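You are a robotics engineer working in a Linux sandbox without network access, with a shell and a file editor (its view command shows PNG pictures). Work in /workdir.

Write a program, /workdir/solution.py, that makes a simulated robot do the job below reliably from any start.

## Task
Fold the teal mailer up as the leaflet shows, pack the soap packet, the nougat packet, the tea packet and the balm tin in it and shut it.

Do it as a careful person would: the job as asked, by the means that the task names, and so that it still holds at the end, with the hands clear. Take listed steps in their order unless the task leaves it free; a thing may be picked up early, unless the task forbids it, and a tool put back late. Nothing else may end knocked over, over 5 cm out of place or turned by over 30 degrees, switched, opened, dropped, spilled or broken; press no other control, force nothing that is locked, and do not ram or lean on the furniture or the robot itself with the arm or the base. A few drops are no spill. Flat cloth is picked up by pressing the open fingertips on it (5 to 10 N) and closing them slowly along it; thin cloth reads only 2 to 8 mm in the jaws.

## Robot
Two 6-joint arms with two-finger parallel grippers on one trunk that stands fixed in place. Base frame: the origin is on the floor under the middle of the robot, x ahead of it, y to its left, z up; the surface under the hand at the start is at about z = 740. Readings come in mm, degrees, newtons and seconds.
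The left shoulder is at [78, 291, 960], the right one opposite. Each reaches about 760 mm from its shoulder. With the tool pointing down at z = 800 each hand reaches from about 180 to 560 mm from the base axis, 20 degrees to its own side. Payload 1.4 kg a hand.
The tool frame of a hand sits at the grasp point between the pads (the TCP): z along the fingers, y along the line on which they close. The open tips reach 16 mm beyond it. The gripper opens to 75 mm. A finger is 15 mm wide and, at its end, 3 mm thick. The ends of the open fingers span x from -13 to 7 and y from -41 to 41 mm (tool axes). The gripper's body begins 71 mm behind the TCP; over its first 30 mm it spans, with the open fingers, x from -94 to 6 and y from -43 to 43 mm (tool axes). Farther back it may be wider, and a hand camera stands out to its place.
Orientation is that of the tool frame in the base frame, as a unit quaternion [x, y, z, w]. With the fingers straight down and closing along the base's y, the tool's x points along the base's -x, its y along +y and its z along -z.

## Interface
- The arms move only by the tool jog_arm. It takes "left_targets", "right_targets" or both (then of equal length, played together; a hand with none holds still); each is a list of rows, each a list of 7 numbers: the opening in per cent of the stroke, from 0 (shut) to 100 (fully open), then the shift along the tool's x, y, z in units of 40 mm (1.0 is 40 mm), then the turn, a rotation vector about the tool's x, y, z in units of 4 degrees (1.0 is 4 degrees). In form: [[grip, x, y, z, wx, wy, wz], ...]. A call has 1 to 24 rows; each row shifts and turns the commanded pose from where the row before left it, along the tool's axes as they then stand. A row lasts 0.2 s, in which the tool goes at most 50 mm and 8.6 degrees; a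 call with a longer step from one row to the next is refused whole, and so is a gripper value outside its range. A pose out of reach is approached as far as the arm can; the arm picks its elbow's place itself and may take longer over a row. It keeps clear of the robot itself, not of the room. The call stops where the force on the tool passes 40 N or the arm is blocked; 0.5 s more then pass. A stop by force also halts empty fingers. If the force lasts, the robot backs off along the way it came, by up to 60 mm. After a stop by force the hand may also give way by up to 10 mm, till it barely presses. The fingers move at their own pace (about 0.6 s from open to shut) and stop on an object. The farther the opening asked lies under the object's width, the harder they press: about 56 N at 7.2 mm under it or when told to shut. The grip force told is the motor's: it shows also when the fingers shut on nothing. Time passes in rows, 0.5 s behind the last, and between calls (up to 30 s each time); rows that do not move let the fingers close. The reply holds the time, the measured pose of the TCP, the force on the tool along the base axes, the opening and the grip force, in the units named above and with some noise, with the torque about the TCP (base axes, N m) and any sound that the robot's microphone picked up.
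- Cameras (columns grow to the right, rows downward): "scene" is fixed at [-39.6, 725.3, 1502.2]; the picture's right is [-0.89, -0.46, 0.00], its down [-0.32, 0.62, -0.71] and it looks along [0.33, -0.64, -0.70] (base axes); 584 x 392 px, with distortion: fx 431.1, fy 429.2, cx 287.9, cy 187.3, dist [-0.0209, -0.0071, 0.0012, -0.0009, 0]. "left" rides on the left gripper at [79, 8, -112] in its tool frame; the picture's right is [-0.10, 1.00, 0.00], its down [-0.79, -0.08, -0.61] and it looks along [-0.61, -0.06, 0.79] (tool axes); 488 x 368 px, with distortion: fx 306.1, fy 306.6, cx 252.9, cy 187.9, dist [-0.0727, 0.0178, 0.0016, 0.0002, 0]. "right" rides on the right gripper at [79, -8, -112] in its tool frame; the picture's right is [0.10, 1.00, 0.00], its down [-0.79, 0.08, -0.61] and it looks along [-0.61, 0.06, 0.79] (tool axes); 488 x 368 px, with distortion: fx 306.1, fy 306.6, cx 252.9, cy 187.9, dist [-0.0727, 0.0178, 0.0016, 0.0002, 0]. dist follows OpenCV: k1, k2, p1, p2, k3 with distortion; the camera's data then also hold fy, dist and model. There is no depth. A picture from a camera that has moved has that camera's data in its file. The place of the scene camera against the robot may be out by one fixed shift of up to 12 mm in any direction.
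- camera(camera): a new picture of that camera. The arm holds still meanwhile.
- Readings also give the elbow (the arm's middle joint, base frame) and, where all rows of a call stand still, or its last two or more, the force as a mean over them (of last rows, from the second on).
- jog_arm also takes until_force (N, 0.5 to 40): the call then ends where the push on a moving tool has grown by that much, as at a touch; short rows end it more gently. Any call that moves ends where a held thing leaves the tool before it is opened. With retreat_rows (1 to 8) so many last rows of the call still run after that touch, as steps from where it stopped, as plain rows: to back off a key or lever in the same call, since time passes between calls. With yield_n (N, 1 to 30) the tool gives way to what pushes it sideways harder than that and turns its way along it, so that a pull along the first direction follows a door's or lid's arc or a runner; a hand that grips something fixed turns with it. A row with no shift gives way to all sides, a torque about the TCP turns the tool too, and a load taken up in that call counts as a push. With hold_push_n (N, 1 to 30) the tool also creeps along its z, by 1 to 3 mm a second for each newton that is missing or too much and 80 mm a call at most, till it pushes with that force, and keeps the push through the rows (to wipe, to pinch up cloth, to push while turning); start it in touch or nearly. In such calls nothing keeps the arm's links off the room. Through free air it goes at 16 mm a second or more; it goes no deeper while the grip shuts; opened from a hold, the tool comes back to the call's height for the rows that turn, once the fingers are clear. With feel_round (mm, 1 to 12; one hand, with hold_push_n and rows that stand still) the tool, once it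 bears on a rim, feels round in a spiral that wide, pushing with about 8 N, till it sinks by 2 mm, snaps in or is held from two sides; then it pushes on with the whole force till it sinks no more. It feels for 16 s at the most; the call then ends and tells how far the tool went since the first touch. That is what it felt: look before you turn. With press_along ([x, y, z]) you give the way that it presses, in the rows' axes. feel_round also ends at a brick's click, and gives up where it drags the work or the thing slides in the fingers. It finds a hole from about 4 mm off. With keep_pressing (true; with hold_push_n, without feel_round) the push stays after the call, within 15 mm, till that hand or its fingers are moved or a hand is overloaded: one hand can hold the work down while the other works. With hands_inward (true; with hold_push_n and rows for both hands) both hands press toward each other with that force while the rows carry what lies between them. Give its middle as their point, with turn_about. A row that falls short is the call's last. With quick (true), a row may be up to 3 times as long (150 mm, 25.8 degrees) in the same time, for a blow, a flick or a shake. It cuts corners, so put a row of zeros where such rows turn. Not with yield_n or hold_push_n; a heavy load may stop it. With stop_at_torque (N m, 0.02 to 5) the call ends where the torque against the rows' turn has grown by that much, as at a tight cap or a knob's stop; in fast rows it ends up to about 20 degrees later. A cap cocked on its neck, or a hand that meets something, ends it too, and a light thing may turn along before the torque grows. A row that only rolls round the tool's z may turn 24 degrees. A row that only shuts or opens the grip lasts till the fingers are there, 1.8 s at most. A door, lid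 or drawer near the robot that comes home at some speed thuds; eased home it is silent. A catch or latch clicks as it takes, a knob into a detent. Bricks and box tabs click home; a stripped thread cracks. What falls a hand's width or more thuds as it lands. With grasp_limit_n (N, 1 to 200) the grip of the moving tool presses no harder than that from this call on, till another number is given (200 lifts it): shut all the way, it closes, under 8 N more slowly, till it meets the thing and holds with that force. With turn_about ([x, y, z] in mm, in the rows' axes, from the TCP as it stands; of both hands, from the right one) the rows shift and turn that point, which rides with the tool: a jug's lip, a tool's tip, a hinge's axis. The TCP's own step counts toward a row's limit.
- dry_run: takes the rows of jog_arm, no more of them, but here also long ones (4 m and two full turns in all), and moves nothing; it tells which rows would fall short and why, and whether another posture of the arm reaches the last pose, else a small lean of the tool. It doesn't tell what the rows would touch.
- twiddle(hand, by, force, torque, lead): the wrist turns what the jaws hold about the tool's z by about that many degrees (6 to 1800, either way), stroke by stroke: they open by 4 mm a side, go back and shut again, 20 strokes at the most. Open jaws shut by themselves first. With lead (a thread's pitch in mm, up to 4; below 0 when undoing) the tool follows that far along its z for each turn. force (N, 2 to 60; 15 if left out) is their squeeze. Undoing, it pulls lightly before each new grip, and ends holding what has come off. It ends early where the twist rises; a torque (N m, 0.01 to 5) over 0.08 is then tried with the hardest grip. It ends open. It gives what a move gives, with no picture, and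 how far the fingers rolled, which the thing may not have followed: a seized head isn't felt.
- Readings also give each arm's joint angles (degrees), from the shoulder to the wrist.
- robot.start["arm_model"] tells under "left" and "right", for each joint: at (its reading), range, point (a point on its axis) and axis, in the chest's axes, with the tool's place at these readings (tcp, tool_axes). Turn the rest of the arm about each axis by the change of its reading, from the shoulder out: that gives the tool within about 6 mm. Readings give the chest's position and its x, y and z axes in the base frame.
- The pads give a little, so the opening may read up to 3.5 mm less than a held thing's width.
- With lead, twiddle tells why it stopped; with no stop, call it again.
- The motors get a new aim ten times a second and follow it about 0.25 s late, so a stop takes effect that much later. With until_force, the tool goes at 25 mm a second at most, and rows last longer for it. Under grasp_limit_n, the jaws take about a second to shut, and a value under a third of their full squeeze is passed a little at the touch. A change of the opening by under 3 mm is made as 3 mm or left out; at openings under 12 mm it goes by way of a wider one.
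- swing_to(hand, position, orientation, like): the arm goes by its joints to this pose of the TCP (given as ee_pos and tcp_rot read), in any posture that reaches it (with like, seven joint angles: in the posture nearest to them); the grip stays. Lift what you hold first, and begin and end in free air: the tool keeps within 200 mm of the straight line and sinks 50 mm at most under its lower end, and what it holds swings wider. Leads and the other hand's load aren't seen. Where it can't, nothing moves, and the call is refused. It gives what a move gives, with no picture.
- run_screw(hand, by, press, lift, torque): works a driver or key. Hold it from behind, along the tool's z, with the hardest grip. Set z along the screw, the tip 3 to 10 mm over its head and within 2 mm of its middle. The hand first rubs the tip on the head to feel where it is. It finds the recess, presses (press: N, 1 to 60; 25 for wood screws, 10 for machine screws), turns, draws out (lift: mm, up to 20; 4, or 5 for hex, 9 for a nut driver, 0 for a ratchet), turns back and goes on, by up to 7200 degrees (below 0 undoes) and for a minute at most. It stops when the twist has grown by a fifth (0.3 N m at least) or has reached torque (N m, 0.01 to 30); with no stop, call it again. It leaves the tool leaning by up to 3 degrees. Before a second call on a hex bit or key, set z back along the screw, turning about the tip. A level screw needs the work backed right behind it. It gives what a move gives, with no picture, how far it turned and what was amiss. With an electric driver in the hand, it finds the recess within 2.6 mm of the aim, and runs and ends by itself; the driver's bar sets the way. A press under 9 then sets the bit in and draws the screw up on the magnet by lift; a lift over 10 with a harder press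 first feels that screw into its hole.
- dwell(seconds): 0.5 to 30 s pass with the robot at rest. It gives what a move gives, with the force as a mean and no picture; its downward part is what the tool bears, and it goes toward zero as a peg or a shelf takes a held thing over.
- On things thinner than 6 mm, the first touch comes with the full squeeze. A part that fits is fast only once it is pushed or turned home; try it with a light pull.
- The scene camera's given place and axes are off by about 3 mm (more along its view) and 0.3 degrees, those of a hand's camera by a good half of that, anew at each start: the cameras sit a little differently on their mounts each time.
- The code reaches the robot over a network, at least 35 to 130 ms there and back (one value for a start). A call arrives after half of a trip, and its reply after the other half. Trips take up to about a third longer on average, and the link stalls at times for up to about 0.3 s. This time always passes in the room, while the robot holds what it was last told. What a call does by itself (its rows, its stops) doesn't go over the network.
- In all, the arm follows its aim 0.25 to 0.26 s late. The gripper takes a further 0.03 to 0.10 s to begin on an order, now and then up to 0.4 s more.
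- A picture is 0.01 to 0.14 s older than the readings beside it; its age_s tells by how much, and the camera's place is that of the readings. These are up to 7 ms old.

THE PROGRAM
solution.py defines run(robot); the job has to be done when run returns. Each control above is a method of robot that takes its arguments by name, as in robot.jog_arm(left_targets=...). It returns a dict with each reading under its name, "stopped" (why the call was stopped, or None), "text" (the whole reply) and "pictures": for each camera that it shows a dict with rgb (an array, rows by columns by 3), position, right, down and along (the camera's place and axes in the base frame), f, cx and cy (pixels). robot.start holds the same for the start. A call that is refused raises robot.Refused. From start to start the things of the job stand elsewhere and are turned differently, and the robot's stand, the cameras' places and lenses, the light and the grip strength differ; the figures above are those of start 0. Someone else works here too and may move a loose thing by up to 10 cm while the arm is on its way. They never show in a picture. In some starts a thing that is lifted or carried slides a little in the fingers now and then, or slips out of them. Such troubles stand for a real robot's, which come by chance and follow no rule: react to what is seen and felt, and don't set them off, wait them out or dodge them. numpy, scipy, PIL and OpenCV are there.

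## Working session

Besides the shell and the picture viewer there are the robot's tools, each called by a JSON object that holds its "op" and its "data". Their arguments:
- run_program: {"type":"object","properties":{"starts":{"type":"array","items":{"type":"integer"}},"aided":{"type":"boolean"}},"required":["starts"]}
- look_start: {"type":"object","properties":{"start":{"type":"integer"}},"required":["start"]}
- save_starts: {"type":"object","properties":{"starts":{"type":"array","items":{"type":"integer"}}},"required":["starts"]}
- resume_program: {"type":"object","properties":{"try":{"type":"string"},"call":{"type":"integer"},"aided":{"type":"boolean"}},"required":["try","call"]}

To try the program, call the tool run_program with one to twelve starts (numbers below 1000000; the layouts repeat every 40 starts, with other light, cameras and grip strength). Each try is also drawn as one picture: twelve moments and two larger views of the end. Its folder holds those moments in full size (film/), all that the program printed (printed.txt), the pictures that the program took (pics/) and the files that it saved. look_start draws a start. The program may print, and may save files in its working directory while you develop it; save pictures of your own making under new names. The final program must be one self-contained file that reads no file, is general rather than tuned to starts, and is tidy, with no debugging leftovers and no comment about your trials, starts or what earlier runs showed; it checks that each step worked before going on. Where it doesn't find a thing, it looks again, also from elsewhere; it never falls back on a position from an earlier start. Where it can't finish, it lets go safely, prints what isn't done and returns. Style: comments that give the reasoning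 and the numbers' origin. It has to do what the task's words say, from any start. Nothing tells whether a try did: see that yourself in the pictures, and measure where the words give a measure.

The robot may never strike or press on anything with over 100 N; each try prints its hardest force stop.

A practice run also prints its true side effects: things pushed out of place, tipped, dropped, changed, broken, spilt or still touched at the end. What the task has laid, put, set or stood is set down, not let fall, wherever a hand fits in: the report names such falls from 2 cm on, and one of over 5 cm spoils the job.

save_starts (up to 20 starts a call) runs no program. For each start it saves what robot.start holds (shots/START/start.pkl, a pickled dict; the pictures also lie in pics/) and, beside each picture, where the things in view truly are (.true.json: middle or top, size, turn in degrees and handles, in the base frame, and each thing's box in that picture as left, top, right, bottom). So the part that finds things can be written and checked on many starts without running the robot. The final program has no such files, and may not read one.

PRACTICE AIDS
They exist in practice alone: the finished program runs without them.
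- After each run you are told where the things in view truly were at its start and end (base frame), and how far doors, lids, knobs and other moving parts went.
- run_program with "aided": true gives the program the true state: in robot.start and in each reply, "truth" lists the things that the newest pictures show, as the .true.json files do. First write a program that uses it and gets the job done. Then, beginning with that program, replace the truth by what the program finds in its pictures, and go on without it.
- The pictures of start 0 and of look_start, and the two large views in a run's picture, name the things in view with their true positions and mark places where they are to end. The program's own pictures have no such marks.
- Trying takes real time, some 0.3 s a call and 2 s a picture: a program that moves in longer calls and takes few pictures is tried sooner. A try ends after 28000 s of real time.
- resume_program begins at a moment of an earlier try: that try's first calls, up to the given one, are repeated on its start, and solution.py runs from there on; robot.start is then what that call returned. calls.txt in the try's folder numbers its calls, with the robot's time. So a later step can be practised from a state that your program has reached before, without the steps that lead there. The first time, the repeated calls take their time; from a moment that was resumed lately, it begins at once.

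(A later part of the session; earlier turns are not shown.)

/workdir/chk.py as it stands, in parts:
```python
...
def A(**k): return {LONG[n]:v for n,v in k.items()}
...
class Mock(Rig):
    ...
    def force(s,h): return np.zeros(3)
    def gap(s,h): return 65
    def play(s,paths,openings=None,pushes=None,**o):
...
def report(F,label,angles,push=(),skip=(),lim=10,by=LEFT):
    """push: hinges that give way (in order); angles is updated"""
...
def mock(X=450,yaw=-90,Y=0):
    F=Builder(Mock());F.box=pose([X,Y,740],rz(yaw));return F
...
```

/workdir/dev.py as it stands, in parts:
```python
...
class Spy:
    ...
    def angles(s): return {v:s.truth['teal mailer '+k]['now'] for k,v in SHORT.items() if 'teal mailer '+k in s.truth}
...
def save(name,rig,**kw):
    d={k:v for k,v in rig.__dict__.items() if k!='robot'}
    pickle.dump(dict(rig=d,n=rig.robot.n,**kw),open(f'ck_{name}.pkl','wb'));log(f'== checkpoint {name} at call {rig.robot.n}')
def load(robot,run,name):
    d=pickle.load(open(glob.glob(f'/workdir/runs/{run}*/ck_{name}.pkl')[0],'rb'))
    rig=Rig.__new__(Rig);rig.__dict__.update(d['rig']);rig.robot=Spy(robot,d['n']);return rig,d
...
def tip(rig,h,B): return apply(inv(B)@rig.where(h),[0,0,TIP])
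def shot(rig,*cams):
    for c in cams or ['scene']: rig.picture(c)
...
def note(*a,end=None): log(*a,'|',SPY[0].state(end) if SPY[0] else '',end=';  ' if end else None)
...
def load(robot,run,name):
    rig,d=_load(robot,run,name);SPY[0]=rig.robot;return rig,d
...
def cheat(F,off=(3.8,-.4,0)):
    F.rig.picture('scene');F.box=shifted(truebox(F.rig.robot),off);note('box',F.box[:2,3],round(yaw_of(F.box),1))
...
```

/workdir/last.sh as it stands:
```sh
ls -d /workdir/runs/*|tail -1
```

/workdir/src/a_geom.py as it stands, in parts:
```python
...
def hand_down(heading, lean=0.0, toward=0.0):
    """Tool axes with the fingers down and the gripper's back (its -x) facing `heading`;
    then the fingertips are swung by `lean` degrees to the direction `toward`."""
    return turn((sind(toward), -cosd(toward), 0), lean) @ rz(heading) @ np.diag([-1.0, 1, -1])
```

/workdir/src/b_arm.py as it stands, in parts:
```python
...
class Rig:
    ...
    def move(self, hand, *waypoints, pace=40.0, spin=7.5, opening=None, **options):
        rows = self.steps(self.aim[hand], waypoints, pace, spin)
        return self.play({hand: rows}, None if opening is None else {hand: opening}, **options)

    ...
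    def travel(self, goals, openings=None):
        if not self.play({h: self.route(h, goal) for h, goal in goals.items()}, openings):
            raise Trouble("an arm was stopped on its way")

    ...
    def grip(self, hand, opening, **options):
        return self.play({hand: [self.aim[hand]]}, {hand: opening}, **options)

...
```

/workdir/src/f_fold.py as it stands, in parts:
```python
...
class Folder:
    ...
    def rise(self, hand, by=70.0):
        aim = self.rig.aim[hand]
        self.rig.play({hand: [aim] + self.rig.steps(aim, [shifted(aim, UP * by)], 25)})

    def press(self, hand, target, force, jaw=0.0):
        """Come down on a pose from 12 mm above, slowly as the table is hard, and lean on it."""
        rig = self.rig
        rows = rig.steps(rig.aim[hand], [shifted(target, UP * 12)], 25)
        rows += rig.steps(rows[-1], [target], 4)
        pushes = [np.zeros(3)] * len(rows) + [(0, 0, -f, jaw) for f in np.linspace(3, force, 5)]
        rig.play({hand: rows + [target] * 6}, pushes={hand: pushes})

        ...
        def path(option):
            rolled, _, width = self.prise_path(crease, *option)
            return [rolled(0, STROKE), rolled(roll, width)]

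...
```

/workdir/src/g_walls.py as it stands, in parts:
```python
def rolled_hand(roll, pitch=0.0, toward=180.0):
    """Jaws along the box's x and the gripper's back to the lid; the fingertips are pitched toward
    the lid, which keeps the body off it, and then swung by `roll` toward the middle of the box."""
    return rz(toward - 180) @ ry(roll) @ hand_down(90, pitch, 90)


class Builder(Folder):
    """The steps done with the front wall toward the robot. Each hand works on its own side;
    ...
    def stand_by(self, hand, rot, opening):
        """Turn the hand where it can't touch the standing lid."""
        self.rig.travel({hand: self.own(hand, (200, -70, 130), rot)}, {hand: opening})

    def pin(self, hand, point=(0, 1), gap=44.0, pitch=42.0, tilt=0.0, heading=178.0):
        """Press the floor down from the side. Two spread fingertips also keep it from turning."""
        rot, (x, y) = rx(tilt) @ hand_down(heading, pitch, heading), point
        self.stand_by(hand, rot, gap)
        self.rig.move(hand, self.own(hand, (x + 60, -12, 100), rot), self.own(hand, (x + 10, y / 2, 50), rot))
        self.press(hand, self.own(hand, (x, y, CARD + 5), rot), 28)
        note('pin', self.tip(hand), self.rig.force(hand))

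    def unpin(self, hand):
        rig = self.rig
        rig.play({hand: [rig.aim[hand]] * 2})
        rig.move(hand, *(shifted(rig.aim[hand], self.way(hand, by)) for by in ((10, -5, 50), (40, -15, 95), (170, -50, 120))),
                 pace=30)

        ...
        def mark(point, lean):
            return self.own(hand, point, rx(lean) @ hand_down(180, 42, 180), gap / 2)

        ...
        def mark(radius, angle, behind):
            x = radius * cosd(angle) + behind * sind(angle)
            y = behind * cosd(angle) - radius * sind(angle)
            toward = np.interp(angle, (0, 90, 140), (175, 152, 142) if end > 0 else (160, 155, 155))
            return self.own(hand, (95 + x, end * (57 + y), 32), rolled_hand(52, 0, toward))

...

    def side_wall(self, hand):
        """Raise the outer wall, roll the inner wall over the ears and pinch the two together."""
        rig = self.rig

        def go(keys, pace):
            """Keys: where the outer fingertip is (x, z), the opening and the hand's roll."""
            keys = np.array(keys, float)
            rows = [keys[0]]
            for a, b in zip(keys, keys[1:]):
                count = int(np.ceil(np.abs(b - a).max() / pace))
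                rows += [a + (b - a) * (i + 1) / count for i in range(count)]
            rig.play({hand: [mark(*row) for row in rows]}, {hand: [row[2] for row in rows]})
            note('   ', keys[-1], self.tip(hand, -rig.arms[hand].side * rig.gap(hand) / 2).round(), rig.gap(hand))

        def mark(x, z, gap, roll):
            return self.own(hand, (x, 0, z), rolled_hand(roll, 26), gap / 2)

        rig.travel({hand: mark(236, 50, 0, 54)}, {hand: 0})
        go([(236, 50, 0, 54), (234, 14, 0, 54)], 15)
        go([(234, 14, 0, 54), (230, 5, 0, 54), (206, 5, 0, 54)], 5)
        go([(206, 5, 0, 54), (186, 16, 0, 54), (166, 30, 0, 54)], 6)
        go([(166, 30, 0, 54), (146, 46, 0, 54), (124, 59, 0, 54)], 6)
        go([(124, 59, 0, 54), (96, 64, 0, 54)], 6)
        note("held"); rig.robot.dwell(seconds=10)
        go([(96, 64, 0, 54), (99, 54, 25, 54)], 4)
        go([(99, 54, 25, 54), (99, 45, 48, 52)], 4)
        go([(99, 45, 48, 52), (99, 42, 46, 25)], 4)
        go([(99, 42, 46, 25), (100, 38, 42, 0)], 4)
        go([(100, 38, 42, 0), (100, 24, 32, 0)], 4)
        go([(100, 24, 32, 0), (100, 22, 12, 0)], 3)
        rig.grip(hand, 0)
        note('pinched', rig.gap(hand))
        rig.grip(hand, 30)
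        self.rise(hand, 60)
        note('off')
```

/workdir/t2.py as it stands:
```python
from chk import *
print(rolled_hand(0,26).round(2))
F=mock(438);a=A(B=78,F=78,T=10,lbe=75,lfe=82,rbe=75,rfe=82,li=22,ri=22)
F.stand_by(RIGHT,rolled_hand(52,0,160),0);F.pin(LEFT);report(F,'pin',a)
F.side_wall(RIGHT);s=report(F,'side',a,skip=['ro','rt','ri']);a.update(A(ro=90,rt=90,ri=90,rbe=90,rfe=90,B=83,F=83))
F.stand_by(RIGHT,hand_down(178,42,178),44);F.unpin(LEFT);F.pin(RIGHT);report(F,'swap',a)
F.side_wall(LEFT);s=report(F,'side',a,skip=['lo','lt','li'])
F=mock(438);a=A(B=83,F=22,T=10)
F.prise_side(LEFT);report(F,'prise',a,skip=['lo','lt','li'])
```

{"op": "resume_program", "data": {"try": "040_start8", "call": 85, "aided": true}}

```text
start 8: the program ran to its end; ended at 440 s after 144 calls; force stops 0; side effects: welcome mailer is still touched; picture: runs/042_start8/film.png
truly, at the start (base frame, mm): teal mailer middle [376.0, -87.0, 741.0], turned -10.0 degrees; soap packet middle [225.0, 265.0, 751.0], turned -72.0 degrees; teal mailer inside top [376.0, -83.0, 743.0], turned -10.0 degrees; nougat packet middle [215.0, 170.0, 750.0], turned 69.0 degrees; tea packet middle [242.0, -246.0, 751.0], turned 179.0 degrees; balm tin middle [375.0, -298.0, 751.0], turned 119.0 degrees; teal mailer left lid wing middle [299.0, 100.0, 741.0], turned to 0.0 degrees (shut 90.0, open 0.0); teal mailer lid middle [405.0, 80.0, 741.0], turned to -0.0 degrees (shut 90.0, open 0.0); teal mailer left back ear middle [273.0, 17.0, 741.0], turned to 0.0 degrees (shut 90.0, open 0.0); teal mailer tuck flap middle [419.0, 159.0, 741.0], turned to -0.0 degrees (shut 90.0, open 0.0); teal mailer back wall middle [391.0, -2.0, 741.0], turned to -0.0 degrees (shut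 90.0, open 0.0); teal mailer left outer wall middle [250.0, -64.0, 741.0], turned to -0.0 degrees (shut 90.0, open 0.0); teal mailer left front ear middle [243.0, -148.0, 741.0], turned to -0.0 degrees (shut 90.0, open 0.0); teal mailer left wall top middle [218.0, -59.0, 741.0], turned to 0.0 degrees (shut 90.0, open 0.0); teal mailer front wall middle [361.0, -171.0, 741.0], turned to 0.0 degrees (shut 90.0, open 0.0); teal mailer left inner wall middle [187.0, -53.0, 741.0], turned to 0.0 degrees (shut 90.0, open 0.0)
truly, at the end (base frame, mm): teal mailer middle [439.0, 6.0, 741.0], turned -91.0 degrees; soap packet middle [225.0, 265.0, 751.0], turned -72.0 degrees; teal mailer inside top [443.0, 6.0, 743.0], turned -91.0 degrees; nougat packet middle [215.0, 170.0, 750.0], turned 69.0 degrees; tea packet middle [242.0, -246.0, 751.0], turned 179.0 degrees; teal mailer front wall middle [371.0, 7.0, 768.0], turned to 67.5 degrees (shut 90.0, open 0.0); teal mailer back wall middle [507.0, 5.0, 768.0], turned to 65.9 degrees (shut 90.0, open 0.0); teal mailer left front ear middle [395.0, 105.0, 776.0], turned to 81.1 degrees (shut 90.0, open 0.0); teal mailer left back ear middle [486.0, 107.0, 777.0], turned to 75.6 degrees (shut 90.0, open 0.0); teal mailer left outer wall middle [440.0, 133.0, 741.0], turned to 0.0 degrees (shut 90.0, open 0.0); teal mailer right inner wall middle [438.0, -132.0, 824.0], turned to 23.7 degrees (shut 90.0, open 0.0); teal mailer right front ear middle [394.0, -92.0, 776.0], turned to 81.6 degrees (shut 90.0, open 0.0); teal mailer right outer wall middle [438.0, -109.0, 766.0], turned to 56.3 degrees (shut 90.0, open 0.0); teal mailer lid middle [542.0, 5.0, 844.0], turned to -0.5 degrees (shut 90.0, open 0.0); teal mailer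 right wall top middle [438.0, -126.0, 793.0], turned to 1.5 degrees (shut 90.0, open 0.0); teal mailer left wall top middle [440.0, 166.0, 742.0], turned to 0.7 degrees (shut 90.0, open 0.0)
truly, parts that move: teal mailer left lid wing turns from 90 (shut) to 0 (open) degrees: 0 at the start, 0 to 0.1 on the way, 0.1 at the end; teal mailer lid turns from 90 (shut) to 0 (open) degrees: -0 at the start, -0.5 to 0.5 on the way, -0.5 at the end; teal mailer left back ear turns from 90 (shut) to 0 (open) degrees: 0 at the start, -0.6 to 127.8 on the way, 75.6 at the end; teal mailer tuck flap turns from 90 (shut) to 0 (open) degrees: -0 at the start, -0 to 10.3 on the way, 10.3 at the end; teal mailer back wall turns from 90 (shut) to 0 (open) degrees: -0 at the start, -0 to 82.9 on the way, 65.9 at the end; teal mailer left outer wall turns from 90 (shut) to 0 (open) degrees: -0 at the start, -0 to 0.6 on the way, 0 at the end; teal mailer left front ear turns from 90 (shut) to 0 (open) degrees: -0 at the start, -7.8 to 136.6 on the way, 81.1 at the end; teal mailer left wall top turns from 90 (shut) to 0 (open) degrees: 0 at the start, -0.1 to 0.8 on the way, 0.7 at the end
```

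```bash
cd /workdir; cat $(sh last.sh)/log.txt
```

```text
prise (90, 25) caught 69.4 66.36 [-155.8  -17.5    0.3] | #88 F=22 B=82 T=10 x=434 y=3 yaw=-89
  kept 0.0 | #90 y=5
  off | #92 B=80 y=3
box [439.3   2.3] -88.9 | #94 
prise (90, 25) caught 65.1 66.36 [158.1 -15.3  -0. ] | #98 y=0
  kept 51.9 | #100 ri=48 y=3
  off | #102 ri=20
box [439.1   3.9] -89.1 | #104 
== checkpoint prised at call 104
pin [30.8 20.1 -7. ] [-0.3  0.  25.8] | #107 
under [ -19.2 -102.7   10.7] | #110 
held | #128 F=139 lfe=-8 rfe=-8 x=439 y=6 yaw=-91
off | #132 F=82 lfe=-1 rfe=-1
box [442.8   5.3] -90.6 | #134 
== checkpoint front at call 134
pin [ 8.6 -6.2 -5.1] [ 0.4 -0.5 25. ] | #137 B=78
held | #151 B=75 lbe=128
off | #153 lbe=76
held | #167 F=75 lfe=137
off | #169 lfe=81
pin [-10.7  -7.4  -5.8] [-1.1  0.7 26.8] | #176 
held | #190 rbe=125
off | #192 rbe=74
held | #206 rfe=137
off | #208 rfe=82
box [442.6   5.4] -90.6 | #210 
== checkpoint ears at call 210
    [234.  14.   0.  54.] [235.  -1.  15.] 0.0 | #212 
    [206.   5.   0.  54.] [208.   3.   7.] 0.0 | #213 
    [166.  30.   0.  54.] [173.   4.  24.] 0.0 | #214 ro=13 rt=7 ri=34
    [124.  59.   0.  54.] [132.   4.  55.] 0.0 | #215 rbe=79 ro=60 rt=2 ri=24
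    [96. 64.  0. 54.] [99.  4. 64.] 0.0 | #216 rfe=90 rbe=90 ro=90
held | #216 
    [99. 54. 25. 54.] [98.  6. 65.] 25.0 | #218 rfe=94 rbe=94 rt=4
    [99. 45. 48. 52.] [98.  8. 62.] 48.4 | #219 rfe=100 rbe=100 ro=93
    [99. 42. 46. 25.] [92.  7. 63.] 45.6 | #220 F=72 B=72 rfe=124 rbe=124 ro=98
    [100.  38.  42.   0.] [88.  6. 65.] 42.5 | #221 F=69 B=68 rfe=133 rbe=131 ro=102
    [100.  24.  32.   0.] [105.   7.  32.] 30.8 | #222 rfe=104 rbe=103 ro=95 rt=2
    [100.  22.  12.   0.] [108.   6.  28.] 12.1 | #223 rfe=100 rbe=100
pinched 0.0 | #224 rfe=92 rbe=92 ro=91 rt=4 ri=27
off | #226 B=66 rfe=89 rbe=89 ro=88 rt=2 ri=23
box [442.6   5.4] -90.6 | #228 rfe=82 rbe=76 ro=56
== checkpoint side1 at call 229
wall 356
```

```bash
cd /workdir; cat src/c_view.py src/d_blank.py
```

```text
# ----------------------------------------------------------------- pictures

class View:
    """A picture with its camera's model."""

    def __init__(self, data, name):
        self.name = name
        self.rgb = np.asarray(data["rgb"])
        axes = np.array([data["right"], data["down"], data["along"]], float).T
        self.place = pose(data["position"], Rotation.from_matrix(axes).as_matrix())
        self.focal = np.array([data["f"], data.get("fy", data["f"])], float)
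        self.centre = np.array([data["cx"], data["cy"]], float)
        self.dist = np.array(data.get("dist", np.zeros(5)), float)
        r, g, b = cv2.split(cv2.GaussianBlur(self.rgb.astype(np.float32), (0, 0), 0.7))
        # Teal has much less red than green and blue, wood much more, and the grey robot
        # lies between; the 30 keeps the grain of dark pixels from counting as colour.
        self.cool = ((g + b) / 2 - r) / (r + g + b + 30)
        self.teal = self.cool > 0.07
        self.warm = (self.cool < -0.08) & (r > 70)

    def project(self, points, place=None):
        place = self.place if place is None else place
        local = (np.asarray(points, float) - place[:3, 3]) @ place[:3, :3]
        depth = np.maximum(local[..., 2], 1e-3)
        x, y = local[..., 0] / depth, local[..., 1] / depth
        k1, k2, p1, p2, k3 = self.dist
        r2 = np.minimum(x * x + y * y, 1.5)     # beyond the picture the polynomial folds back
        radial = 1 + r2 * (k1 + r2 * (k2 + r2 * k3))
        flat = np.stack([x * radial + 2 * p1 * x * y + p2 * (r2 + 2 * x * x),
                         y * radial + p1 * (r2 + 2 * y * y) + 2 * p2 * x * y], -1)
        return np.clip(flat * self.focal + self.centre, -1e4, 1e4)

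    def on_level(self, pixels, z):
        """Where the rays through these pixels meet the level plane at height z."""
        matrix = np.array([[self.focal[0], 0, self.centre[0]], [0, self.focal[1], self.centre[1]], [0, 0, 1]])
        flat = cv2.undistortPoints(np.asarray(pixels, float).reshape(-1, 1, 2), matrix, self.dist).reshape(-1, 2)
        rays = np.c_[flat, np.ones(len(flat))] @ self.place[:3, :3].T
        return self.place[:3, 3] + rays * ((z - self.place[2, 3]) / rays[:, 2])[:, None]

    @staticmethod
    def sample(image, pixels):
        pixels = np.asarray(pixels, np.float32)
        grid = pixels.reshape(-1, pixels.shape[-2], 2)
        values = cv2.remap(image.astype(np.float32), grid[..., 0], grid[..., 1], cv2.INTER_LINEAR)
        return values.reshape(pixels.shape[:-1] + image.shape[2:])
# ------------------------------------------------------------ the flat blank
# Box frame: origin on the table under the middle of the floor panel, x along the
# long side, y toward the lid, z up. All sizes were measured on the blank, in mm.

TABLE = 740.0
CARD = 3.0
HALF_OUTLINE = [
    (0, -104.5), (7, -107.5), (10.5, -114.6), (95, -114.6), (95, -112.8), (122, -110.6), (146.5, -97.6),
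    (146.5, -60), (146.5, -57.9), (156.3, -57.9), (163, -54), (218.8, -50.9), (218.8, 50.9), (163, 54),
    (156.3, 57.9), (146.5, 57.9), (146.5, 60), (146.5, 97.6), (122, 110.4), (95, 112.3), (95, 114.6), (87, 117),
    (99.5, 120.8), (112, 130), (125.5, 147.6), (135, 164.2), (135, 200.4), (87.2, 216.6), (87.2, 224.3),
    (81.9, 224.3), (81.9, 256), (78.6, 266.4), (72, 272.6), (62, 275.8), (0, 275.8)]
OUTLINE = np.array(HALF_OUTLINE + [(-x, y) for x, y in HALF_OUTLINE[-2:0:-1]], float)


def edge_points(polygon, spacing=4.0, shortest=8.0):
    """Points along an anticlockwise polygon's sides, with their outward normals."""
    points, normals = [], []
    for a, b in zip(polygon, np.roll(polygon, -1, 0)):
        length = np.linalg.norm(b - a)
        if length >= shortest:
            count = max(1, int(length / spacing))
            points += [a + (b - a) * (i + 0.5) / count for i in range(count)]
            normals += [np.array([b[1] - a[1], a[0] - b[0]]) / length] * count
    return np.array(points), np.array(normals)


def match_outline(view, place, reach):
    """Pair the blank's outline, seen from `place` (box frame), with the teal-to-wood edges within
    `reach` pixels. Gives the model points, the pixels found and the edges' normals there."""
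    flat, normal = edge_points(OUTLINE)
    # An edge that faces the camera shows the card's dark side, which ends on the table.
    facing = ((place[:2, 3] - flat) * normal).sum(1) > 0
    points = np.c_[flat, np.where(facing, 0, CARD)]
    pixels = view.project(points, place)
    along = view.project(points + np.c_[-normal[:, 1], normal[:, 0], 0 * facing], place) - pixels
    across = np.c_[along[:, 1], -along[:, 0]] / (np.linalg.norm(along, axis=1)[:, None] + 1e-9)
    outward = view.project(points + np.c_[normal, 0 * facing], place) - pixels
    across *= np.sign((outward * across).sum(1))[:, None]
    offsets = np.arange(-reach - 3, reach + 3.1, 0.5)
    lines = pixels[:, None] + across[:, None] * offsets[None, :, None]
    teal, warm, red = (view.sample(image, lines) for image in (view.teal, view.warm, view.rgb[..., 0]))
    rise = (red[:, 7:-5] - red[:, 5:-7]).clip(0) * (teal[:, :-12] > 0.5) * (warm[:, 12:] > 0.5)
    offsets = offsets[6:-6]
    score = rise / (1 + (offsets / reach) ** 2)
    weight = rise ** 2 * (np.abs(np.arange(len(offsets)) - score.argmax(1)[:, None]) <= 3)
    found = pixels + across * ((weight * offsets).sum(1) / (weight.sum(1) + 1e-9))[:, None]
    good = score.max(1) > 3
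    return points[good], found[good], across[good]


def edge_misses(view, place, matches):
    points, pixels, normals = matches
    return ((view.project(points, place) - pixels) * normals).sum(1)


def fit_camera(view, guess, reaches=(45, 45, 30, 30, 20, 12, 8, 5, 3, 3)):
    """The camera's pose over the flat blank, from its outline. An uncalibrated hand camera is
    mostly turned (up to 6 degrees, 35 pixels), so its position is held while the search is wide."""
    place = guess
    for reach in reaches:
        matches = match_outline(view, place, reach)
        if len(matches[0]) < 30:
            return None

        def moved(x, place=place):
            return pose(place[:3, 3] + x[:3], from_rotvec(x[3:] / 3.5) @ place[:3, :3])

        def misses(x):
            trial = moved(x)
            drift = (trial[:3, 3] - guess[:3, 3]) * (0.1 if reach > 10 else 0.02)
            return np.r_[edge_misses(view, trial, matches), drift]

        place = moved(least_squares(misses, np.zeros(6), loss="cauchy", f_scale=max(0.5, reach / 8)).x)
    if np.median(np.abs(edge_misses(view, place, matches))) > 0.6:
        return None
    return place, matches


def calibrate(rig, sightings, box):
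    """Fit both arms' joint offsets, the cameras' seats and the blank's pose to hand pictures of it.
    The priors are the stated errors: a degree at the shoulder, up to three at the wrist, 2 mm at a seat."""
    spread = np.tile(np.r_[0.8, 1.0, 1.5, 2.0, 2.0, 3.0, 1.2, 1.2, 2.0, 0.2, 0.2, 0.2], 2)
    notes = []
    for view, place, matches in sightings:
        # How firmly the picture fixes each way of moving the camera; edges are good to about half a
        # pixel but err together, and the arm's play adds about 1 mm and 0.25 degrees that no model has.
        base = edge_misses(view, place, matches)
        jac = np.array([edge_misses(view, place @ pose(d[:3], from_rotvec(d[3:])), matches) - base
                        for d in np.eye(6) * 0.01]).T / 0.01
        covariance = np.linalg.inv(jac.T @ jac / 1.5 ** 2 + 1e-4 * np.eye(6))
        covariance += np.diag([1.0] * 3 + [0.2] * 3) ** 2
        arm = rig.arms[view.name]
        notes.append((view, place, np.linalg.cholesky(np.linalg.inv(covariance)).T, view.q + arm.sag(view.q),
                      inv(arm.forward(view.q)) @ view.tool @ view.seat))

    def unpack(x):
        parts = {h: (p[:6], pose(p[6:9], from_rotvec(p[9:]))) for h, p in zip(HANDS, x[:24].reshape(2, 12))}
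        return parts, pose(box[:3, 3] + [x[24], x[25], 0], rz(x[26]) @ box[:3, :3])

    def misses(x):
        parts, trial = unpack(x)
        rows = [x[:24] / spread, x[24:] / (15, 15, 3)]
        for view, place, weight, q, seat in notes:
            offsets, mount = parts[view.name]
            slip = inv(trial @ place) @ rig.arms[view.name].forward(q + offsets) @ seat @ mount
            rows.append(weight @ np.r_[slip[:3, 3], rotvec(slip[:3, :3])])
        return np.concatenate(rows)

    fit = least_squares(misses, np.zeros(27), loss="soft_l1", f_scale=2.0)
    parts, box = unpack(fit.x)
    for hand, (offsets, mount) in parts.items():
        rig.arms[hand].offsets, rig.arms[hand].mount = offsets, mount
    for hand in HANDS:
        arm = rig.arms[hand]
        rig.aim[hand] = arm.error(rig.joints(hand)) @ rig.command[hand]
    return box, np.sqrt(np.mean(fit.fun[27:] ** 2))
```

```bash
cd /workdir; ls runs/042_start8/pics | grep png; python -c "
import cv2,glob
f=sorted(glob.glob('runs/042_start8/pics/*right.png'))[-1]
g=sorted(glob.glob('runs/042_start8/pics/*scene.png'))[-1]
import numpy as np
a=cv2.resize(cv2.imread(f),None,fx=1.5,fy=1.5,interpolation=cv2.INTER_CUBIC);b=cv2.imread(g)[40:316,80:400];b=cv2.resize(b,(640,552),interpolation=cv2.INTER_CUBIC)
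cv2.imwrite('v/a.png',np.hstack([a,b]))"
```

```text
111_scene.png
121_scene.png
132_scene.png
165_scene.png
247_scene.png
266_scene.png
267_right.png
```

View /workdir/v/a.png

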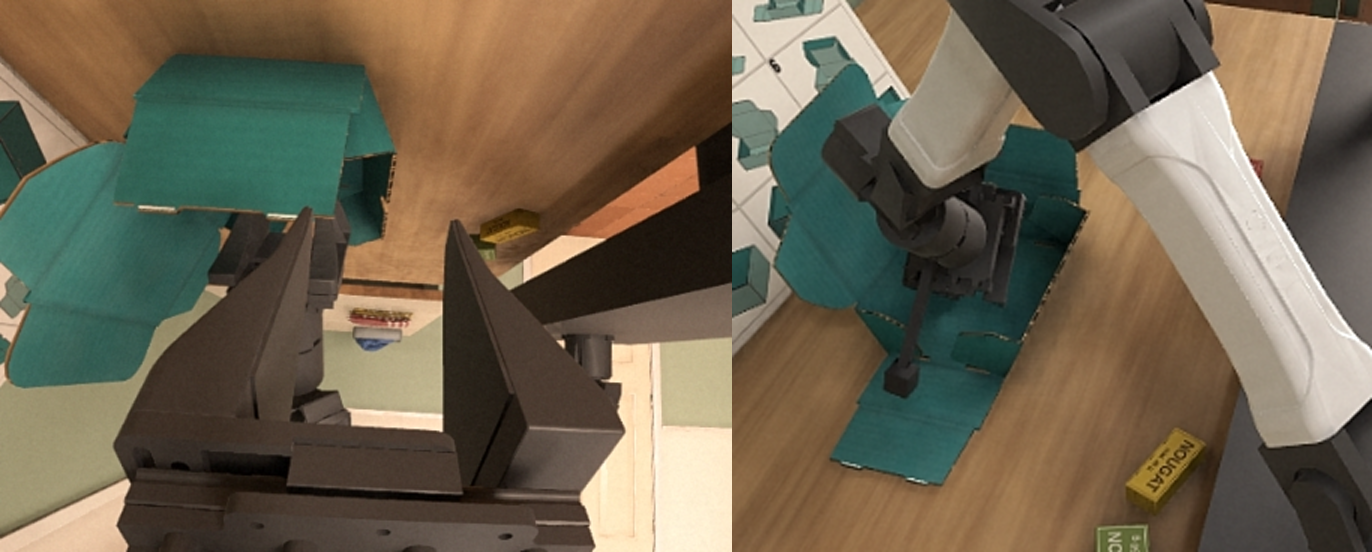

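```bash
cd /workdir; python - <<'E'
p='src/g_walls.py';s=open(p).read()
s=s.replace("rolled_hand(roll, 26), gap / 2)","rolled_hand(roll, 26), -gap / 2)").replace("self.tip(hand, -rig.arms[hand].side * rig.gap(hand) / 2).round()","self.tip(hand, rig.arms[hand].side * rig.gap(hand) / 2).round()")
a=s.index("        go([(166, 30, 0, 54), (146");b=s.index("        go([(99, 45, 48, 52), (99, 42")
s=s[:a]+'''        go([(166, 30, 0, 54), (146, 51, 0, 54), (124, 67, 0, 54)], 6)
        go([(124, 67, 0, 54), (99, 73, 0, 54)], 6)
        go([(99, 73, 0, 54), (102, 60, 25, 54)], 4)
        go([(102, 60, 25, 54), (100, 47, 48, 52)], 4)
'''+s[b:].replace("(99, 45, 48, 52), (99, 42, 46, 25)","(100, 47, 48, 52), (100, 43, 46, 25)").replace("[(99, 42, 46, 25),","[(100, 43, 46, 25),")
open(p,'w').write(s)
E
cat > solution.py <<'E'
import sys; sys.path.insert(0,'/workdir')
from dev import *
@guarded
def run(robot):
    rig,d=load(robot,'042','ears');spy=rig.robot;F=Builder(rig);F.box=d['B']
    F.side_wall(RIGHT)
    F.stand_by(RIGHT,hand_down(178,42,178),44);cheat(F);shot(rig,RIGHT);save('side1',rig,B=F.box)
E
python t2.py
```

```text
[[-0.  -1.   0. ]
 [-0.9  0.   0.4]
 [-0.4  0.  -0.9]]
pin: n=41 m=9 arm=(178, 'g-', 'f+', 31)
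side: n=91 m=34 arm=(77, 'wrist', 'rail', 71) R.rfe:tip=0@76 R.rfe:fin=0@69 R.rbe:tip=1@76 R.rbe:fin=0@75
swap: n=47 m=33 arm=(109, 'wrist', 'f+', 0)
side: n=101 m=34 arm=(77, 'rail', 'wrist', 81) L.lfe:tip=0@69 L.lbe:tip=0@84 L.lfe:fin=0@75 L.lbe:fin=0@85
prise: n=63 m=13 arm=(354, 'wrist', 'g+', 57)
```

{"op": "resume_program", "data": {"try": "042_start8", "call": 210, "aided": true}}

```text
start 8: the program ran to its end; ended at 430 s after 18 calls; force stops 0; side effects: welcome mailer is still touched; picture: runs/043_start8/film.png
truly, at the start (base frame, mm): teal mailer middle [376.0, -87.0, 741.0], turned -10.0 degrees; soap packet middle [225.0, 265.0, 751.0], turned -72.0 degrees; teal mailer inside top [376.0, -83.0, 743.0], turned -10.0 degrees; nougat packet middle [215.0, 170.0, 750.0], turned 69.0 degrees; tea packet middle [242.0, -246.0, 751.0], turned 179.0 degrees; balm tin middle [375.0, -298.0, 751.0], turned 119.0 degrees; teal mailer left lid wing middle [299.0, 100.0, 741.0], turned to 0.0 degrees (shut 90.0, open 0.0); teal mailer lid middle [405.0, 80.0, 741.0], turned to -0.0 degrees (shut 90.0, open 0.0); teal mailer left back ear middle [273.0, 17.0, 741.0], turned to 0.0 degrees (shut 90.0, open 0.0); teal mailer tuck flap middle [419.0, 159.0, 741.0], turned to -0.0 degrees (shut 90.0, open 0.0); teal mailer back wall middle [391.0, -2.0, 741.0], turned to -0.0 degrees (shut 90.0, open 0.0); teal mailer left outer wall middle [250.0, -64.0, 741.0], turned to -0.0 degrees (shut 90.0, open 0.0); teal mailer left front ear middle [243.0, -148.0, 741.0], turned to -0.0 degrees (shut 90.0, open 0.0); teal mailer left wall top middle [218.0, -59.0, 741.0], turned to 0.0 degrees (shut 90.0, open 0.0); teal mailer front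 wall middle [361.0, -171.0, 741.0], turned to 0.0 degrees (shut 90.0, open 0.0); teal mailer left inner wall middle [187.0, -53.0, 741.0], turned to 0.0 degrees (shut 90.0, open 0.0)
truly, at the end (base frame, mm): teal mailer middle [439.0, 6.0, 741.0], turned -91.0 degrees; soap packet middle [225.0, 265.0, 751.0], turned -72.0 degrees; teal mailer inside top [443.0, 6.0, 743.0], turned -91.0 degrees; nougat packet middle [215.0, 170.0, 750.0], turned 69.0 degrees; tea packet middle [242.0, -246.0, 751.0], turned 179.0 degrees; teal mailer front wall middle [375.0, 6.0, 769.0], turned to 75.0 degrees (shut 90.0, open 0.0); teal mailer back wall middle [503.0, 5.0, 770.0], turned to 75.0 degrees (shut 90.0, open 0.0); teal mailer left front ear middle [400.0, 105.0, 775.0], turned to 81.1 degrees (shut 90.0, open 0.0); teal mailer left back ear middle [480.0, 107.0, 774.0], turned to 75.6 degrees (shut 90.0, open 0.0); teal mailer left outer wall middle [440.0, 133.0, 741.0], turned to 0.0 degrees (shut 90.0, open 0.0); teal mailer right front ear middle [398.0, -92.0, 775.0], turned to 81.6 degrees (shut 90.0, open 0.0); teal mailer lid middle [525.0, 5.0, 850.0], turned to -0.5 degrees (shut 90.0, open 0.0); teal mailer right outer wall middle [438.0, -110.0, 765.0], turned to 52.3 degrees (shut 90.0, open 0.0); teal mailer right inner wall middle [438.0, -111.0, 815.0], turned to 63.3 degrees (shut 90.0, open 0.0); teal mailer right wall top middle [438.0, -129.0, 791.0], turned to 16.1 degrees (shut 90.0, open 0.0); teal mailer left wall top middle [440.0, 166.0, 742.0], turned to 0.7 degrees (shut 90.0, open 0.0)
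truly, parts that move: teal mailer left lid wing turns from 90 (shut) to 0 (open) degrees: 0 at the start, 0 to 0.1 on the way, 0.1 at the end; teal mailer lid turns from 90 (shut) to 0 (open) degrees: -0 at the start, -0.5 to 0.5 on the way, -0.5 at the end; teal mailer left back ear turns from 90 (shut) to 0 (open) degrees: 0 at the start, -0.6 to 127.8 on the way, 75.6 at the end; teal mailer tuck flap turns from 90 (shut) to 0 (open) degrees: -0 at the start, -0 to 10.3 on the way, 10.3 at the end; teal mailer back wall turns from 90 (shut) to 0 (open) degrees: -0 at the start, -0 to 82.9 on the way, 75 at the end; teal mailer left outer wall turns from 90 (shut) to 0 (open) degrees: -0 at the start, -0 to 0.6 on the way, 0 at the end; teal mailer left front ear turns from 90 (shut) to 0 (open) degrees: -0 at the start, -7.8 to 136.6 on the way, 81.1 at the end; teal mailer left wall top turns from 90 (shut) to 0 (open) degrees: 0 at the start, -0.1 to 0.8 on the way, 0.7 at the end
```

```bash
cd /workdir; cat $(sh last.sh)/log.txt
```

```text
    [234.  14.   0.  54.] [235.  -1.  15.] 0.0 | #212 F=74 B=76 lfe=81 rfe=82 lbe=76 rbe=74 ri=20 x=439 y=6 yaw=-91
    [206.   5.   0.  54.] [209.   3.   6.] 0.0 | #213 
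    [166.  30.   0.  54.] [173.   5.  24.] 0.0 | #214 ro=13 rt=7 ri=34
    [124.  67.   0.  54.] [130.   3.  63.] 0.0 | #215 B=74 rbe=80 ro=62 rt=5 ri=28
    [99. 73.  0. 54.] [103.   1.  69.] 0.0 | #216 rfe=88 rbe=88 ro=86 ri=26
    [102.  60.  25.  54.] [106.   2.  60.] 25.0 | #217 rfe=90 rbe=90 ro=90
    [100.  47.  48.  52.] [105.   2.  46.] 48.4 | #218 rfe=96 rbe=96 ro=92 rt=9 ri=37
    [100.  43.  46.  25.] [99.  3. 49.] 45.2 | #219 rfe=106 rbe=106 ro=94 rt=27 ri=54
    [100.  38.  42.   0.] [96.  7. 46.] 42.1 | #220 rfe=97 rbe=97 ro=92 rt=36 ri=82
    [100.  24.  32.   0.] [98.  9. 39.] 32.4 | #221 rfe=96 rbe=96 rt=33 ri=102
    [100.  22.  12.   0.] [100.   9.  39.] 24.2 | #222 rfe=89 rbe=89 ro=89 rt=32 ri=113
pinched 23.0 | #223 
off | #225 rfe=83 rbe=83 ro=69 rt=18 ri=74
box [442.6   5.4] -90.6 | #227 rbe=76 ro=52 ri=63
== checkpoint side1 at call 228
wall 45
```

```bash
cd /workdir; python - <<'E'
p='src/g_walls.py';s=open(p).read()
s=s.replace("    def side_wall(self, hand):",'''    def square(self, hand, heading=10.0):
        """Lay the fingers' slanted backs on two ears and draw them together: the long walls stand up."""
        rig, rot = self.rig, hand_down(heading, 41, heading + 180)
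        self.stand_by(hand, rot, 72)
        rig.move(hand, self.own(hand, (130, -10, 100), rot), self.own(hand, (80, -3, 85), rot))
        self.press(hand, self.own(hand, (80, -3, 64), rot), 12)
        note('rails', self.tip(hand))
        gaps = np.linspace(72, 42, 8)
        rig.play({hand: [self.own(hand, (80, -3, z), rot) for z in np.linspace(64, 58, 8)]}, {hand: gaps},
                 {hand: [(0, 0, -14)]})
        note('square', self.tip(hand), rig.force(hand))

    def side_wall(self, hand, again=False):''')
a=s.index("        rig.travel({hand: mark(236");b=s.index("        go([(100, 47, 48, 52), (100, 43")
body=s[a:b]
s=s[:a]+'''        if again:
            rig.travel({hand: mark(175, 60, 48, 54)}, {hand: 48})
            go([(175, 60, 48, 54), (150, 30, 48, 54), (122, 40, 48, 54), (100, 47, 48, 52)], 6)
        else:
'''+''.join('    '+l+'\n' for l in body.splitlines())+s[b:]
open(p,'w').write(s)
E
cat > t2.py <<'E'
from chk import *
for h in (0,10,20):
  try:
    F=mock(440);a=A(B=78,F=78,T=10,lbe=75,lfe=82,rbe=75,rfe=82,li=22,ri=22)
    F.stand_by(RIGHT,rolled_hand(52,0,160),0);F.pin(LEFT);F.rig.rec=[];F.unpin(LEFT);F.square(LEFT,h);s=report(F,'sq',a)
    a.update(A(B=91,F=91));F.side_wall(RIGHT,True);s=report(F,'side',a,skip=['ro','rt','ri','rfe','rbe'])
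  except Trouble as e: print(h,e)
E
python t2.py
```

```text
sq: n=62 m=15 arm=(179, 'g-', 'f+', 0) L.lfe:tip=0@47 L.lfe:fin=0@57 L.lbe:tip=1@47 L.lbe:fin=0@47
side: n=57 m=38 arm=(90, 'cam', 'rail', 37) R.rw:fin=1@54 R.lid:fin=1@31 R.T:fin=0@29 R.T:rail=0@56 R.lid:rail=5@33 R.rw:rail=5@35
sq: n=61 m=28 arm=(179, 'g-', 'f+', 0) L.lw:fin=5@46 L.lfe:tip=0@46 L.lbe:fin=0@46 L.lfe:fin=2@59 L.lbe:tip=8@46
side: n=57 m=38 arm=(88, 'cam', 'rail', 37) R.rw:fin=1@54 R.lid:fin=1@31 R.T:fin=0@29 R.T:rail=0@56 R.lid:rail=5@33 R.rw:rail=5@35
sq: n=60 m=20 arm=(179, 'g-', 'f+', 0) L.lw:fin=0@41 L.lfe:tip=0@45 L.lbe:fin=0@45 L.lfe:fin=4@59
side: n=57 m=38 arm=(86, 'cam', 'rail', 37) R.rw:fin=1@54 R.lid:fin=1@31 R.T:fin=0@29 R.T:rail=0@56 R.lid:rail=5@33 R.rw:rail=5@35
```

```bash
cd /workdir; sed -i 's/(x, 0, z), rolled_hand(roll, 26)/(x, -10, z), rolled_hand(roll, 32)/; s/def square(self, hand, heading=10.0)/def square(self, hand, heading=3.0)/' src/g_walls.py; sed -i 's/for h in (0,10,20)/for h in (3,)/' t2.py; python t2.py
cat > solution.py <<'E'
import sys; sys.path.insert(0,'/workdir')
from dev import *
@guarded
def run(robot):
    rig,d=load(robot,'043','side1');spy=rig.robot;F=Builder(rig);F.box=d['B']
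    F.unpin(LEFT);F.square(LEFT);shot(rig,'scene');save('square',rig,B=F.box)
    F.side_wall(RIGHT,True)
    F.stand_by(RIGHT,hand_down(178,42,178),44);cheat(F);shot(rig,RIGHT);save('side1',rig,B=F.box)
E
```

```text
sq: n=62 m=19 arm=(179, 'g-', 'f+', 0) L.lfe:tip=0@47 L.lfe:fin=0@60 L.lbe:tip=3@47 L.lbe:fin=0@47
side: n=59 m=36 arm=(90, 'cam', 'rail', 39)
```

{"op": "resume_program", "data": {"try": "043_start8", "call": 228, "aided": true}}

```text
start 8: the program ran to its end; ended at 473 s after 20 calls; force stops 0; side effects: welcome mailer left front ear is still touched; welcome mailer left back ear is still touched; picture: runs/044_start8/film.png
truly, at the start (base frame, mm): teal mailer middle [376.0, -87.0, 741.0], turned -10.0 degrees; soap packet middle [225.0, 265.0, 751.0], turned -72.0 degrees; teal mailer inside top [376.0, -83.0, 743.0], turned -10.0 degrees; nougat packet middle [215.0, 170.0, 750.0], turned 69.0 degrees; tea packet middle [242.0, -246.0, 751.0], turned 179.0 degrees; balm tin middle [375.0, -298.0, 751.0], turned 119.0 degrees; teal mailer left lid wing middle [299.0, 100.0, 741.0], turned to 0.0 degrees (shut 90.0, open 0.0); teal mailer lid middle [405.0, 80.0, 741.0], turned to -0.0 degrees (shut 90.0, open 0.0); teal mailer left back ear middle [273.0, 17.0, 741.0], turned to 0.0 degrees (shut 90.0, open 0.0); teal mailer tuck flap middle [419.0, 159.0, 741.0], turned to -0.0 degrees (shut 90.0, open 0.0); teal mailer back wall middle [391.0, -2.0, 741.0], turned to -0.0 degrees (shut 90.0, open 0.0); teal mailer left outer wall middle [250.0, -64.0, 741.0], turned to -0.0 degrees (shut 90.0, open 0.0); teal mailer left front ear middle [243.0, -148.0, 741.0], turned to -0.0 degrees (shut 90.0, open 0.0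); teal mailer left wall top middle [218.0, -59.0, 741.0], turned to 0.0 degrees (shut 90.0, open 0.0); teal mailer front wall middle [361.0, -171.0, 741.0], turned to 0.0 degrees (shut 90.0, open 0.0); teal mailer left inner wall middle [187.0, -53.0, 741.0], turned to 0.0 degrees (shut 90.0, open 0.0)
truly, at the end (base frame, mm): teal mailer middle [438.0, 5.0, 743.0], turned -91.0 degrees; soap packet middle [225.0, 265.0, 751.0], turned -72.0 degrees; teal mailer inside top [442.0, 5.0, 745.0], turned -91.0 degrees; nougat packet middle [215.0, 170.0, 750.0], turned 69.0 degrees; tea packet middle [242.0, -246.0, 751.0], turned 179.0 degrees; teal mailer left back ear middle [474.0, 108.0, 770.0], turned to 71.3 degrees (shut 90.0, open 0.0); teal mailer left front ear middle [407.0, 106.0, 770.0], turned to 76.9 degrees (shut 90.0, open 0.0); teal mailer left outer wall middle [440.0, 132.0, 742.0], turned to 1.1 degrees (shut 90.0, open 0.0); teal mailer left lid wing middle [503.0, 114.0, 855.0], turned to 0.1 degrees (shut 90.0, open 0.0); teal mailer left wall top middle [441.0, 165.0, 742.0], turned to 0.7 degrees (shut 90.0, open 0.0); teal mailer left inner wall middle [441.0, 197.0, 742.0], turned to -0.4 degrees (shut 90.0, open 0.0); teal mailer back wall middle [496.0, 5.0, 772.0], turned to 86.8 degrees (shut 90.0, open 0.0); teal mailer front wall middle [381.0, 6.0, 772.0], turned to 88.2 degrees (shut 90.0, open 0.0); teal mailer lid middle [502.0, 6.0, 856.0], turned to -0.9 degrees (shut 90.0, open 0.0); teal mailer right wall top middle [437.0, -129.0, 795.0], turned to 24.7 degrees (shut 90.0, open 0.0); teal mailer right inner wall middle [437.0, -105.0, 812.0], turned to 72.8 degrees (shut 90.0, open 0.0)
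truly, parts that move: teal mailer left lid wing turns from 90 (shut) to 0 (open) degrees: 0 at the start, 0 to 0.1 on the way, 0.1 at the end; teal mailer lid turns from 90 (shut) to 0 (open) degrees: -0 at the start, -0.9 to -0 on the way, -0.9 at the end; teal mailer left back ear turns from 90 (shut) to 0 (open) degrees: 0 at the start, 0 to 75.6 on the way, 71.3 at the end; teal mailer tuck flap turns from 90 (shut) to 0 (open) degrees: -0 at the start, -0 to -0 on the way, -0 at the end; teal mailer back wall turns from 90 (shut) to 0 (open) degrees: -0 at the start, -0 to 86.8 on the way, 86.8 at the end; teal mailer left outer wall turns from 90 (shut) to 0 (open) degrees: -0 at the start, -0 to 1.7 on the way, 1.1 at the end; teal mailer left front ear turns from 90 (shut) to 0 (open) degrees: -0 at the start, -0 to 81.1 on the way, 76.9 at the end; teal mailer left wall top turns from 90 (shut) to 0 (open) degrees: 0 at the start, 0 to 0.8 on the way, 0.7 at the end
```

```bash
cd /workdir; cat $(sh last.sh)/log.txt
```

```text
rails [-86.4   0.5  55.2] | #234 F=82 B=74 lfe=79 lbe=76 rt=16 ri=63 x=439 y=6 yaw=-91
square [-89.2  -0.1  48. ] [-1.3  0.6 13.2] | #235 F=88 B=87 lbe=72
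== checkpoint square at call 236
    [100.  47.  48.  52.] [105.  -9.  43.] 48.0 | #238 rfe=89 rbe=89 ro=83
    [100.  43.  46.  25.] [103.  -9.  42.] 48.0 | #239 ro=85 rt=21 ri=82
    [100.  38.  42.   0.] [100.  -6.  44.] 42.1 | #240 ro=88 rt=24 ri=102
    [100.  24.  32.   0.] [100.  -4.  32.] 30.0 | #241 rt=28 ri=119
    [100.  22.  12.   0.] [99. -3. 29.] 13.3 | #242 lfe=77 ro=90 rt=43 ri=127
pinched 8.2 | #243 rt=55 ri=124
off | #245 rfe=87 rbe=87 lo=2 ro=69 rt=26 ri=78 tilt=2
box [442.1   4.5] -91.0 | #247 ri=73
== checkpoint side1 at call 248
wall 57
```

```bash
cd /workdir; cat > solution.py <<'E'
import sys; sys.path.insert(0,'/workdir')
from dev import *
@guarded
def run(robot):
    rig,d=load(robot,'044','side1');spy=rig.robot;F=Builder(rig);F.box=d['B'];h=RIGHT
    def mark(x,z,gap,roll): return F.own(h,(x,-10,z),rolled_hand(roll,32),-gap/2)
    def go(keys,pace,push=(0,0,0),**o):
        keys=np.array(keys,float);rows=[keys[0]]
        for a,b in zip(keys,keys[1:]):
            n=int(np.ceil(np.abs(b-a).max()/pace));rows+=[a+(b-a)*(i+1)/n for i in range(n)]
        rig.play({h:[mark(*r) for r in rows]},{h:[r[2] for r in rows]},{h:[push]},**o)
        note('   ',keys[-1],F.tip(h,-rig.gap(h)/2).round(),rig.gap(h),rig.force(h))
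    def roll_in():
        rig.travel({h:mark(175,60,48,54)},{h:48})
        go([(175,60,48,54),(150,30,48,54),(122,40,48,54),(100,47,48,52),(100,43,46,25)],6)
        go([(100,43,46,25),(100,38,42,0)],4)
        go([(100,38,42,0),(101,18,36,0)],4)
        go([(101,18,36,0),(101,14,14,0)],3)
    roll_in()
    rig.grip(h,0,grasp_limit_n=12);note('pinch',rig.gap(h))
    for f in (10,20,28):
        rig.play({h:[mark(100,12,10,0)]*3},{h:0},{h:[(0,0,-f)]});note('down',f,F.tip(h).round(),rig.gap(h),rig.force(h))
    rig.play({h:[mark(100,14,10,0)]*3},{h:30},grasp_limit_n=200);F.rise(h,70);note('off')
    if spy.angles()['ri']>85 and spy.angles()['rt']>75: return
    rot=hand_down(15,41,195);F.stand_by(h,rot,40)
    rig.move(h,F.own(h,(190,0,85),rot),F.own(h,(120,0,82),rot),F.own(h,(65,0,80),rot),pace=10);note('over',F.tip(h))
    F.press(h,F.own(h,(65,0,66),rot),20);note('iron',F.tip(h),rig.force(h));shot(rig,'scene')
    robot.dwell(seconds=3);spy.n+=1
    rig.move(h,F.own(h,(70,0,80),rot),F.own(h,(120,0,85),rot),F.own(h,(190,0,90),rot),pace=10);note('off');save('ironed',rig,B=F.box)
    roll_in()
    rig.grip(h,0,grasp_limit_n=12);note('pinch',rig.gap(h))
    for f in (10,20):
        rig.play({h:[mark(100,12,10,0)]*3},{h:0},{h:[(0,0,-f)]});note('down',f,F.tip(h).round(),rig.gap(h),rig.force(h))
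    rig.play({h:[mark(100,14,10,0)]*3},{h:30},grasp_limit_n=200);F.rise(h,70);note('off')
E
```

```text
(no output)
```

{"op": "resume_program", "data": {"try": "044_start8", "call": 248, "aided": true}}

```text
start 8: the program ran to its end; ended at 544 s after 27 calls; force stops 1, the hardest at 80 N; side effects: welcome mailer right inner is still touched; picture: runs/045_start8/film.png
truly, at the start (base frame, mm): teal mailer middle [376.0, -87.0, 741.0], turned -10.0 degrees; soap packet middle [225.0, 265.0, 751.0], turned -72.0 degrees; teal mailer inside top [376.0, -83.0, 743.0], turned -10.0 degrees; nougat packet middle [215.0, 170.0, 750.0], turned 69.0 degrees; tea packet middle [242.0, -246.0, 751.0], turned 179.0 degrees; balm tin middle [375.0, -298.0, 751.0], turned 119.0 degrees; teal mailer left lid wing middle [299.0, 100.0, 741.0], turned to 0.0 degrees (shut 90.0, open 0.0); teal mailer lid middle [405.0, 80.0, 741.0], turned to -0.0 degrees (shut 90.0, open 0.0); teal mailer left back ear middle [273.0, 17.0, 741.0], turned to 0.0 degrees (shut 90.0, open 0.0); teal mailer tuck flap middle [419.0, 159.0, 741.0], turned to -0.0 degrees (shut 90.0, open 0.0); teal mailer back wall middle [391.0, -2.0, 741.0], turned to -0.0 degrees (shut 90.0, open 0.0); teal mailer left outer wall middle [250.0, -64.0, 741.0], turned to -0.0 degrees (shut 90.0, open 0.0); teal mailer left front ear middle [243.0, -148.0, 741.0], turned to -0.0 degrees (shut 90.0, open 0.0); teal mailer left wall top middle [218.0, -59.0, 741.0], turned to 0.0 degrees (shut 90.0, open 0.0); teal mailer front wall middle [361.0, -171.0, 741.0], turned to 0.0 degrees (shut 90.0, open 0.0); teal mailer left inner wall middle [187.0, -53.0, 741.0], turned to 0.0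 degrees (shut 90.0, open 0.0)
truly, at the end (base frame, mm): teal mailer middle [448.0, 27.0, 741.0], turned -91.0 degrees; soap packet middle [225.0, 265.0, 751.0], turned -72.0 degrees; teal mailer inside top [452.0, 27.0, 743.0], turned -91.0 degrees; nougat packet middle [215.0, 170.0, 750.0], turned 69.0 degrees; tea packet middle [242.0, -246.0, 751.0], turned 179.0 degrees; teal mailer right inner wall middle [446.0, -78.0, 808.0], turned to 88.7 degrees (shut 90.0, open 0.0); teal mailer right wall top middle [445.0, -103.0, 794.0], turned to 10.3 degrees (shut 90.0, open 0.0); teal mailer left front ear middle [414.0, 127.0, 773.0], turned to 81.1 degrees (shut 90.0, open 0.0); teal mailer right front ear middle [409.0, -70.0, 773.0], turned to 81.9 degrees (shut 90.0, open 0.0); teal mailer left back ear middle [489.0, 134.0, 772.0], turned to 61.0 degrees (shut 90.0, open 0.0); teal mailer right outer wall middle [445.0, -86.0, 766.0], turned to 57.6 degrees (shut 90.0, open 0.0); teal mailer left outer wall middle [451.0, 155.0, 742.0], turned to 0.0 degrees (shut 90.0, open 0.0); teal mailer right back ear middle [481.0, -70.0, 772.0], turned to 86.5 degrees (shut 90.0, open 0.0); teal mailer left lid wing middle [522.0, 134.0, 854.0], turned to 0.1 degrees (shut 90.0, open 0.0); teal mailer front wall middle [387.0, 29.0, 770.0], turned to 81.4 degrees (shut 90.0, open 0.0); teal mailer left wall top middle [452.0, 187.0, 742.0], turned to 1.0 degrees (shut 90.0, open 0.0)
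truly, parts that move: teal mailer left lid wing turns from 90 (shut) to 0 (open) degrees: 0 at the start, 0 to 0.1 on the way, 0.1 at the end; teal mailer lid turns from 90 (shut) to 0 (open) degrees: -0 at the start, -0.9 to -0 on the way, -0.1 at the end; teal mailer left back ear turns from 90 (shut) to 0 (open) degrees: 0 at the start, 0 to 75.6 on the way, 61 at the end; teal mailer tuck flap turns from 90 (shut) to 0 (open) degrees: -0 at the start, -0 to -0 on the way, -0 at the end; teal mailer back wall turns from 90 (shut) to 0 (open) degrees: -0 at the start, -0 to 86.8 on the way, 82.2 at the end; teal mailer left outer wall turns from 90 (shut) to 0 (open) degrees: -0 at the start, -0 to 10.7 on the way, 0 at the end; teal mailer left front ear turns from 90 (shut) to 0 (open) degrees: -0 at the start, -0 to 85 on the way, 81.1 at the end; teal mailer left wall top turns from 90 (shut) to 0 (open) degrees: 0 at the start, 0 to 1.8 on the way, 1 at the end
```

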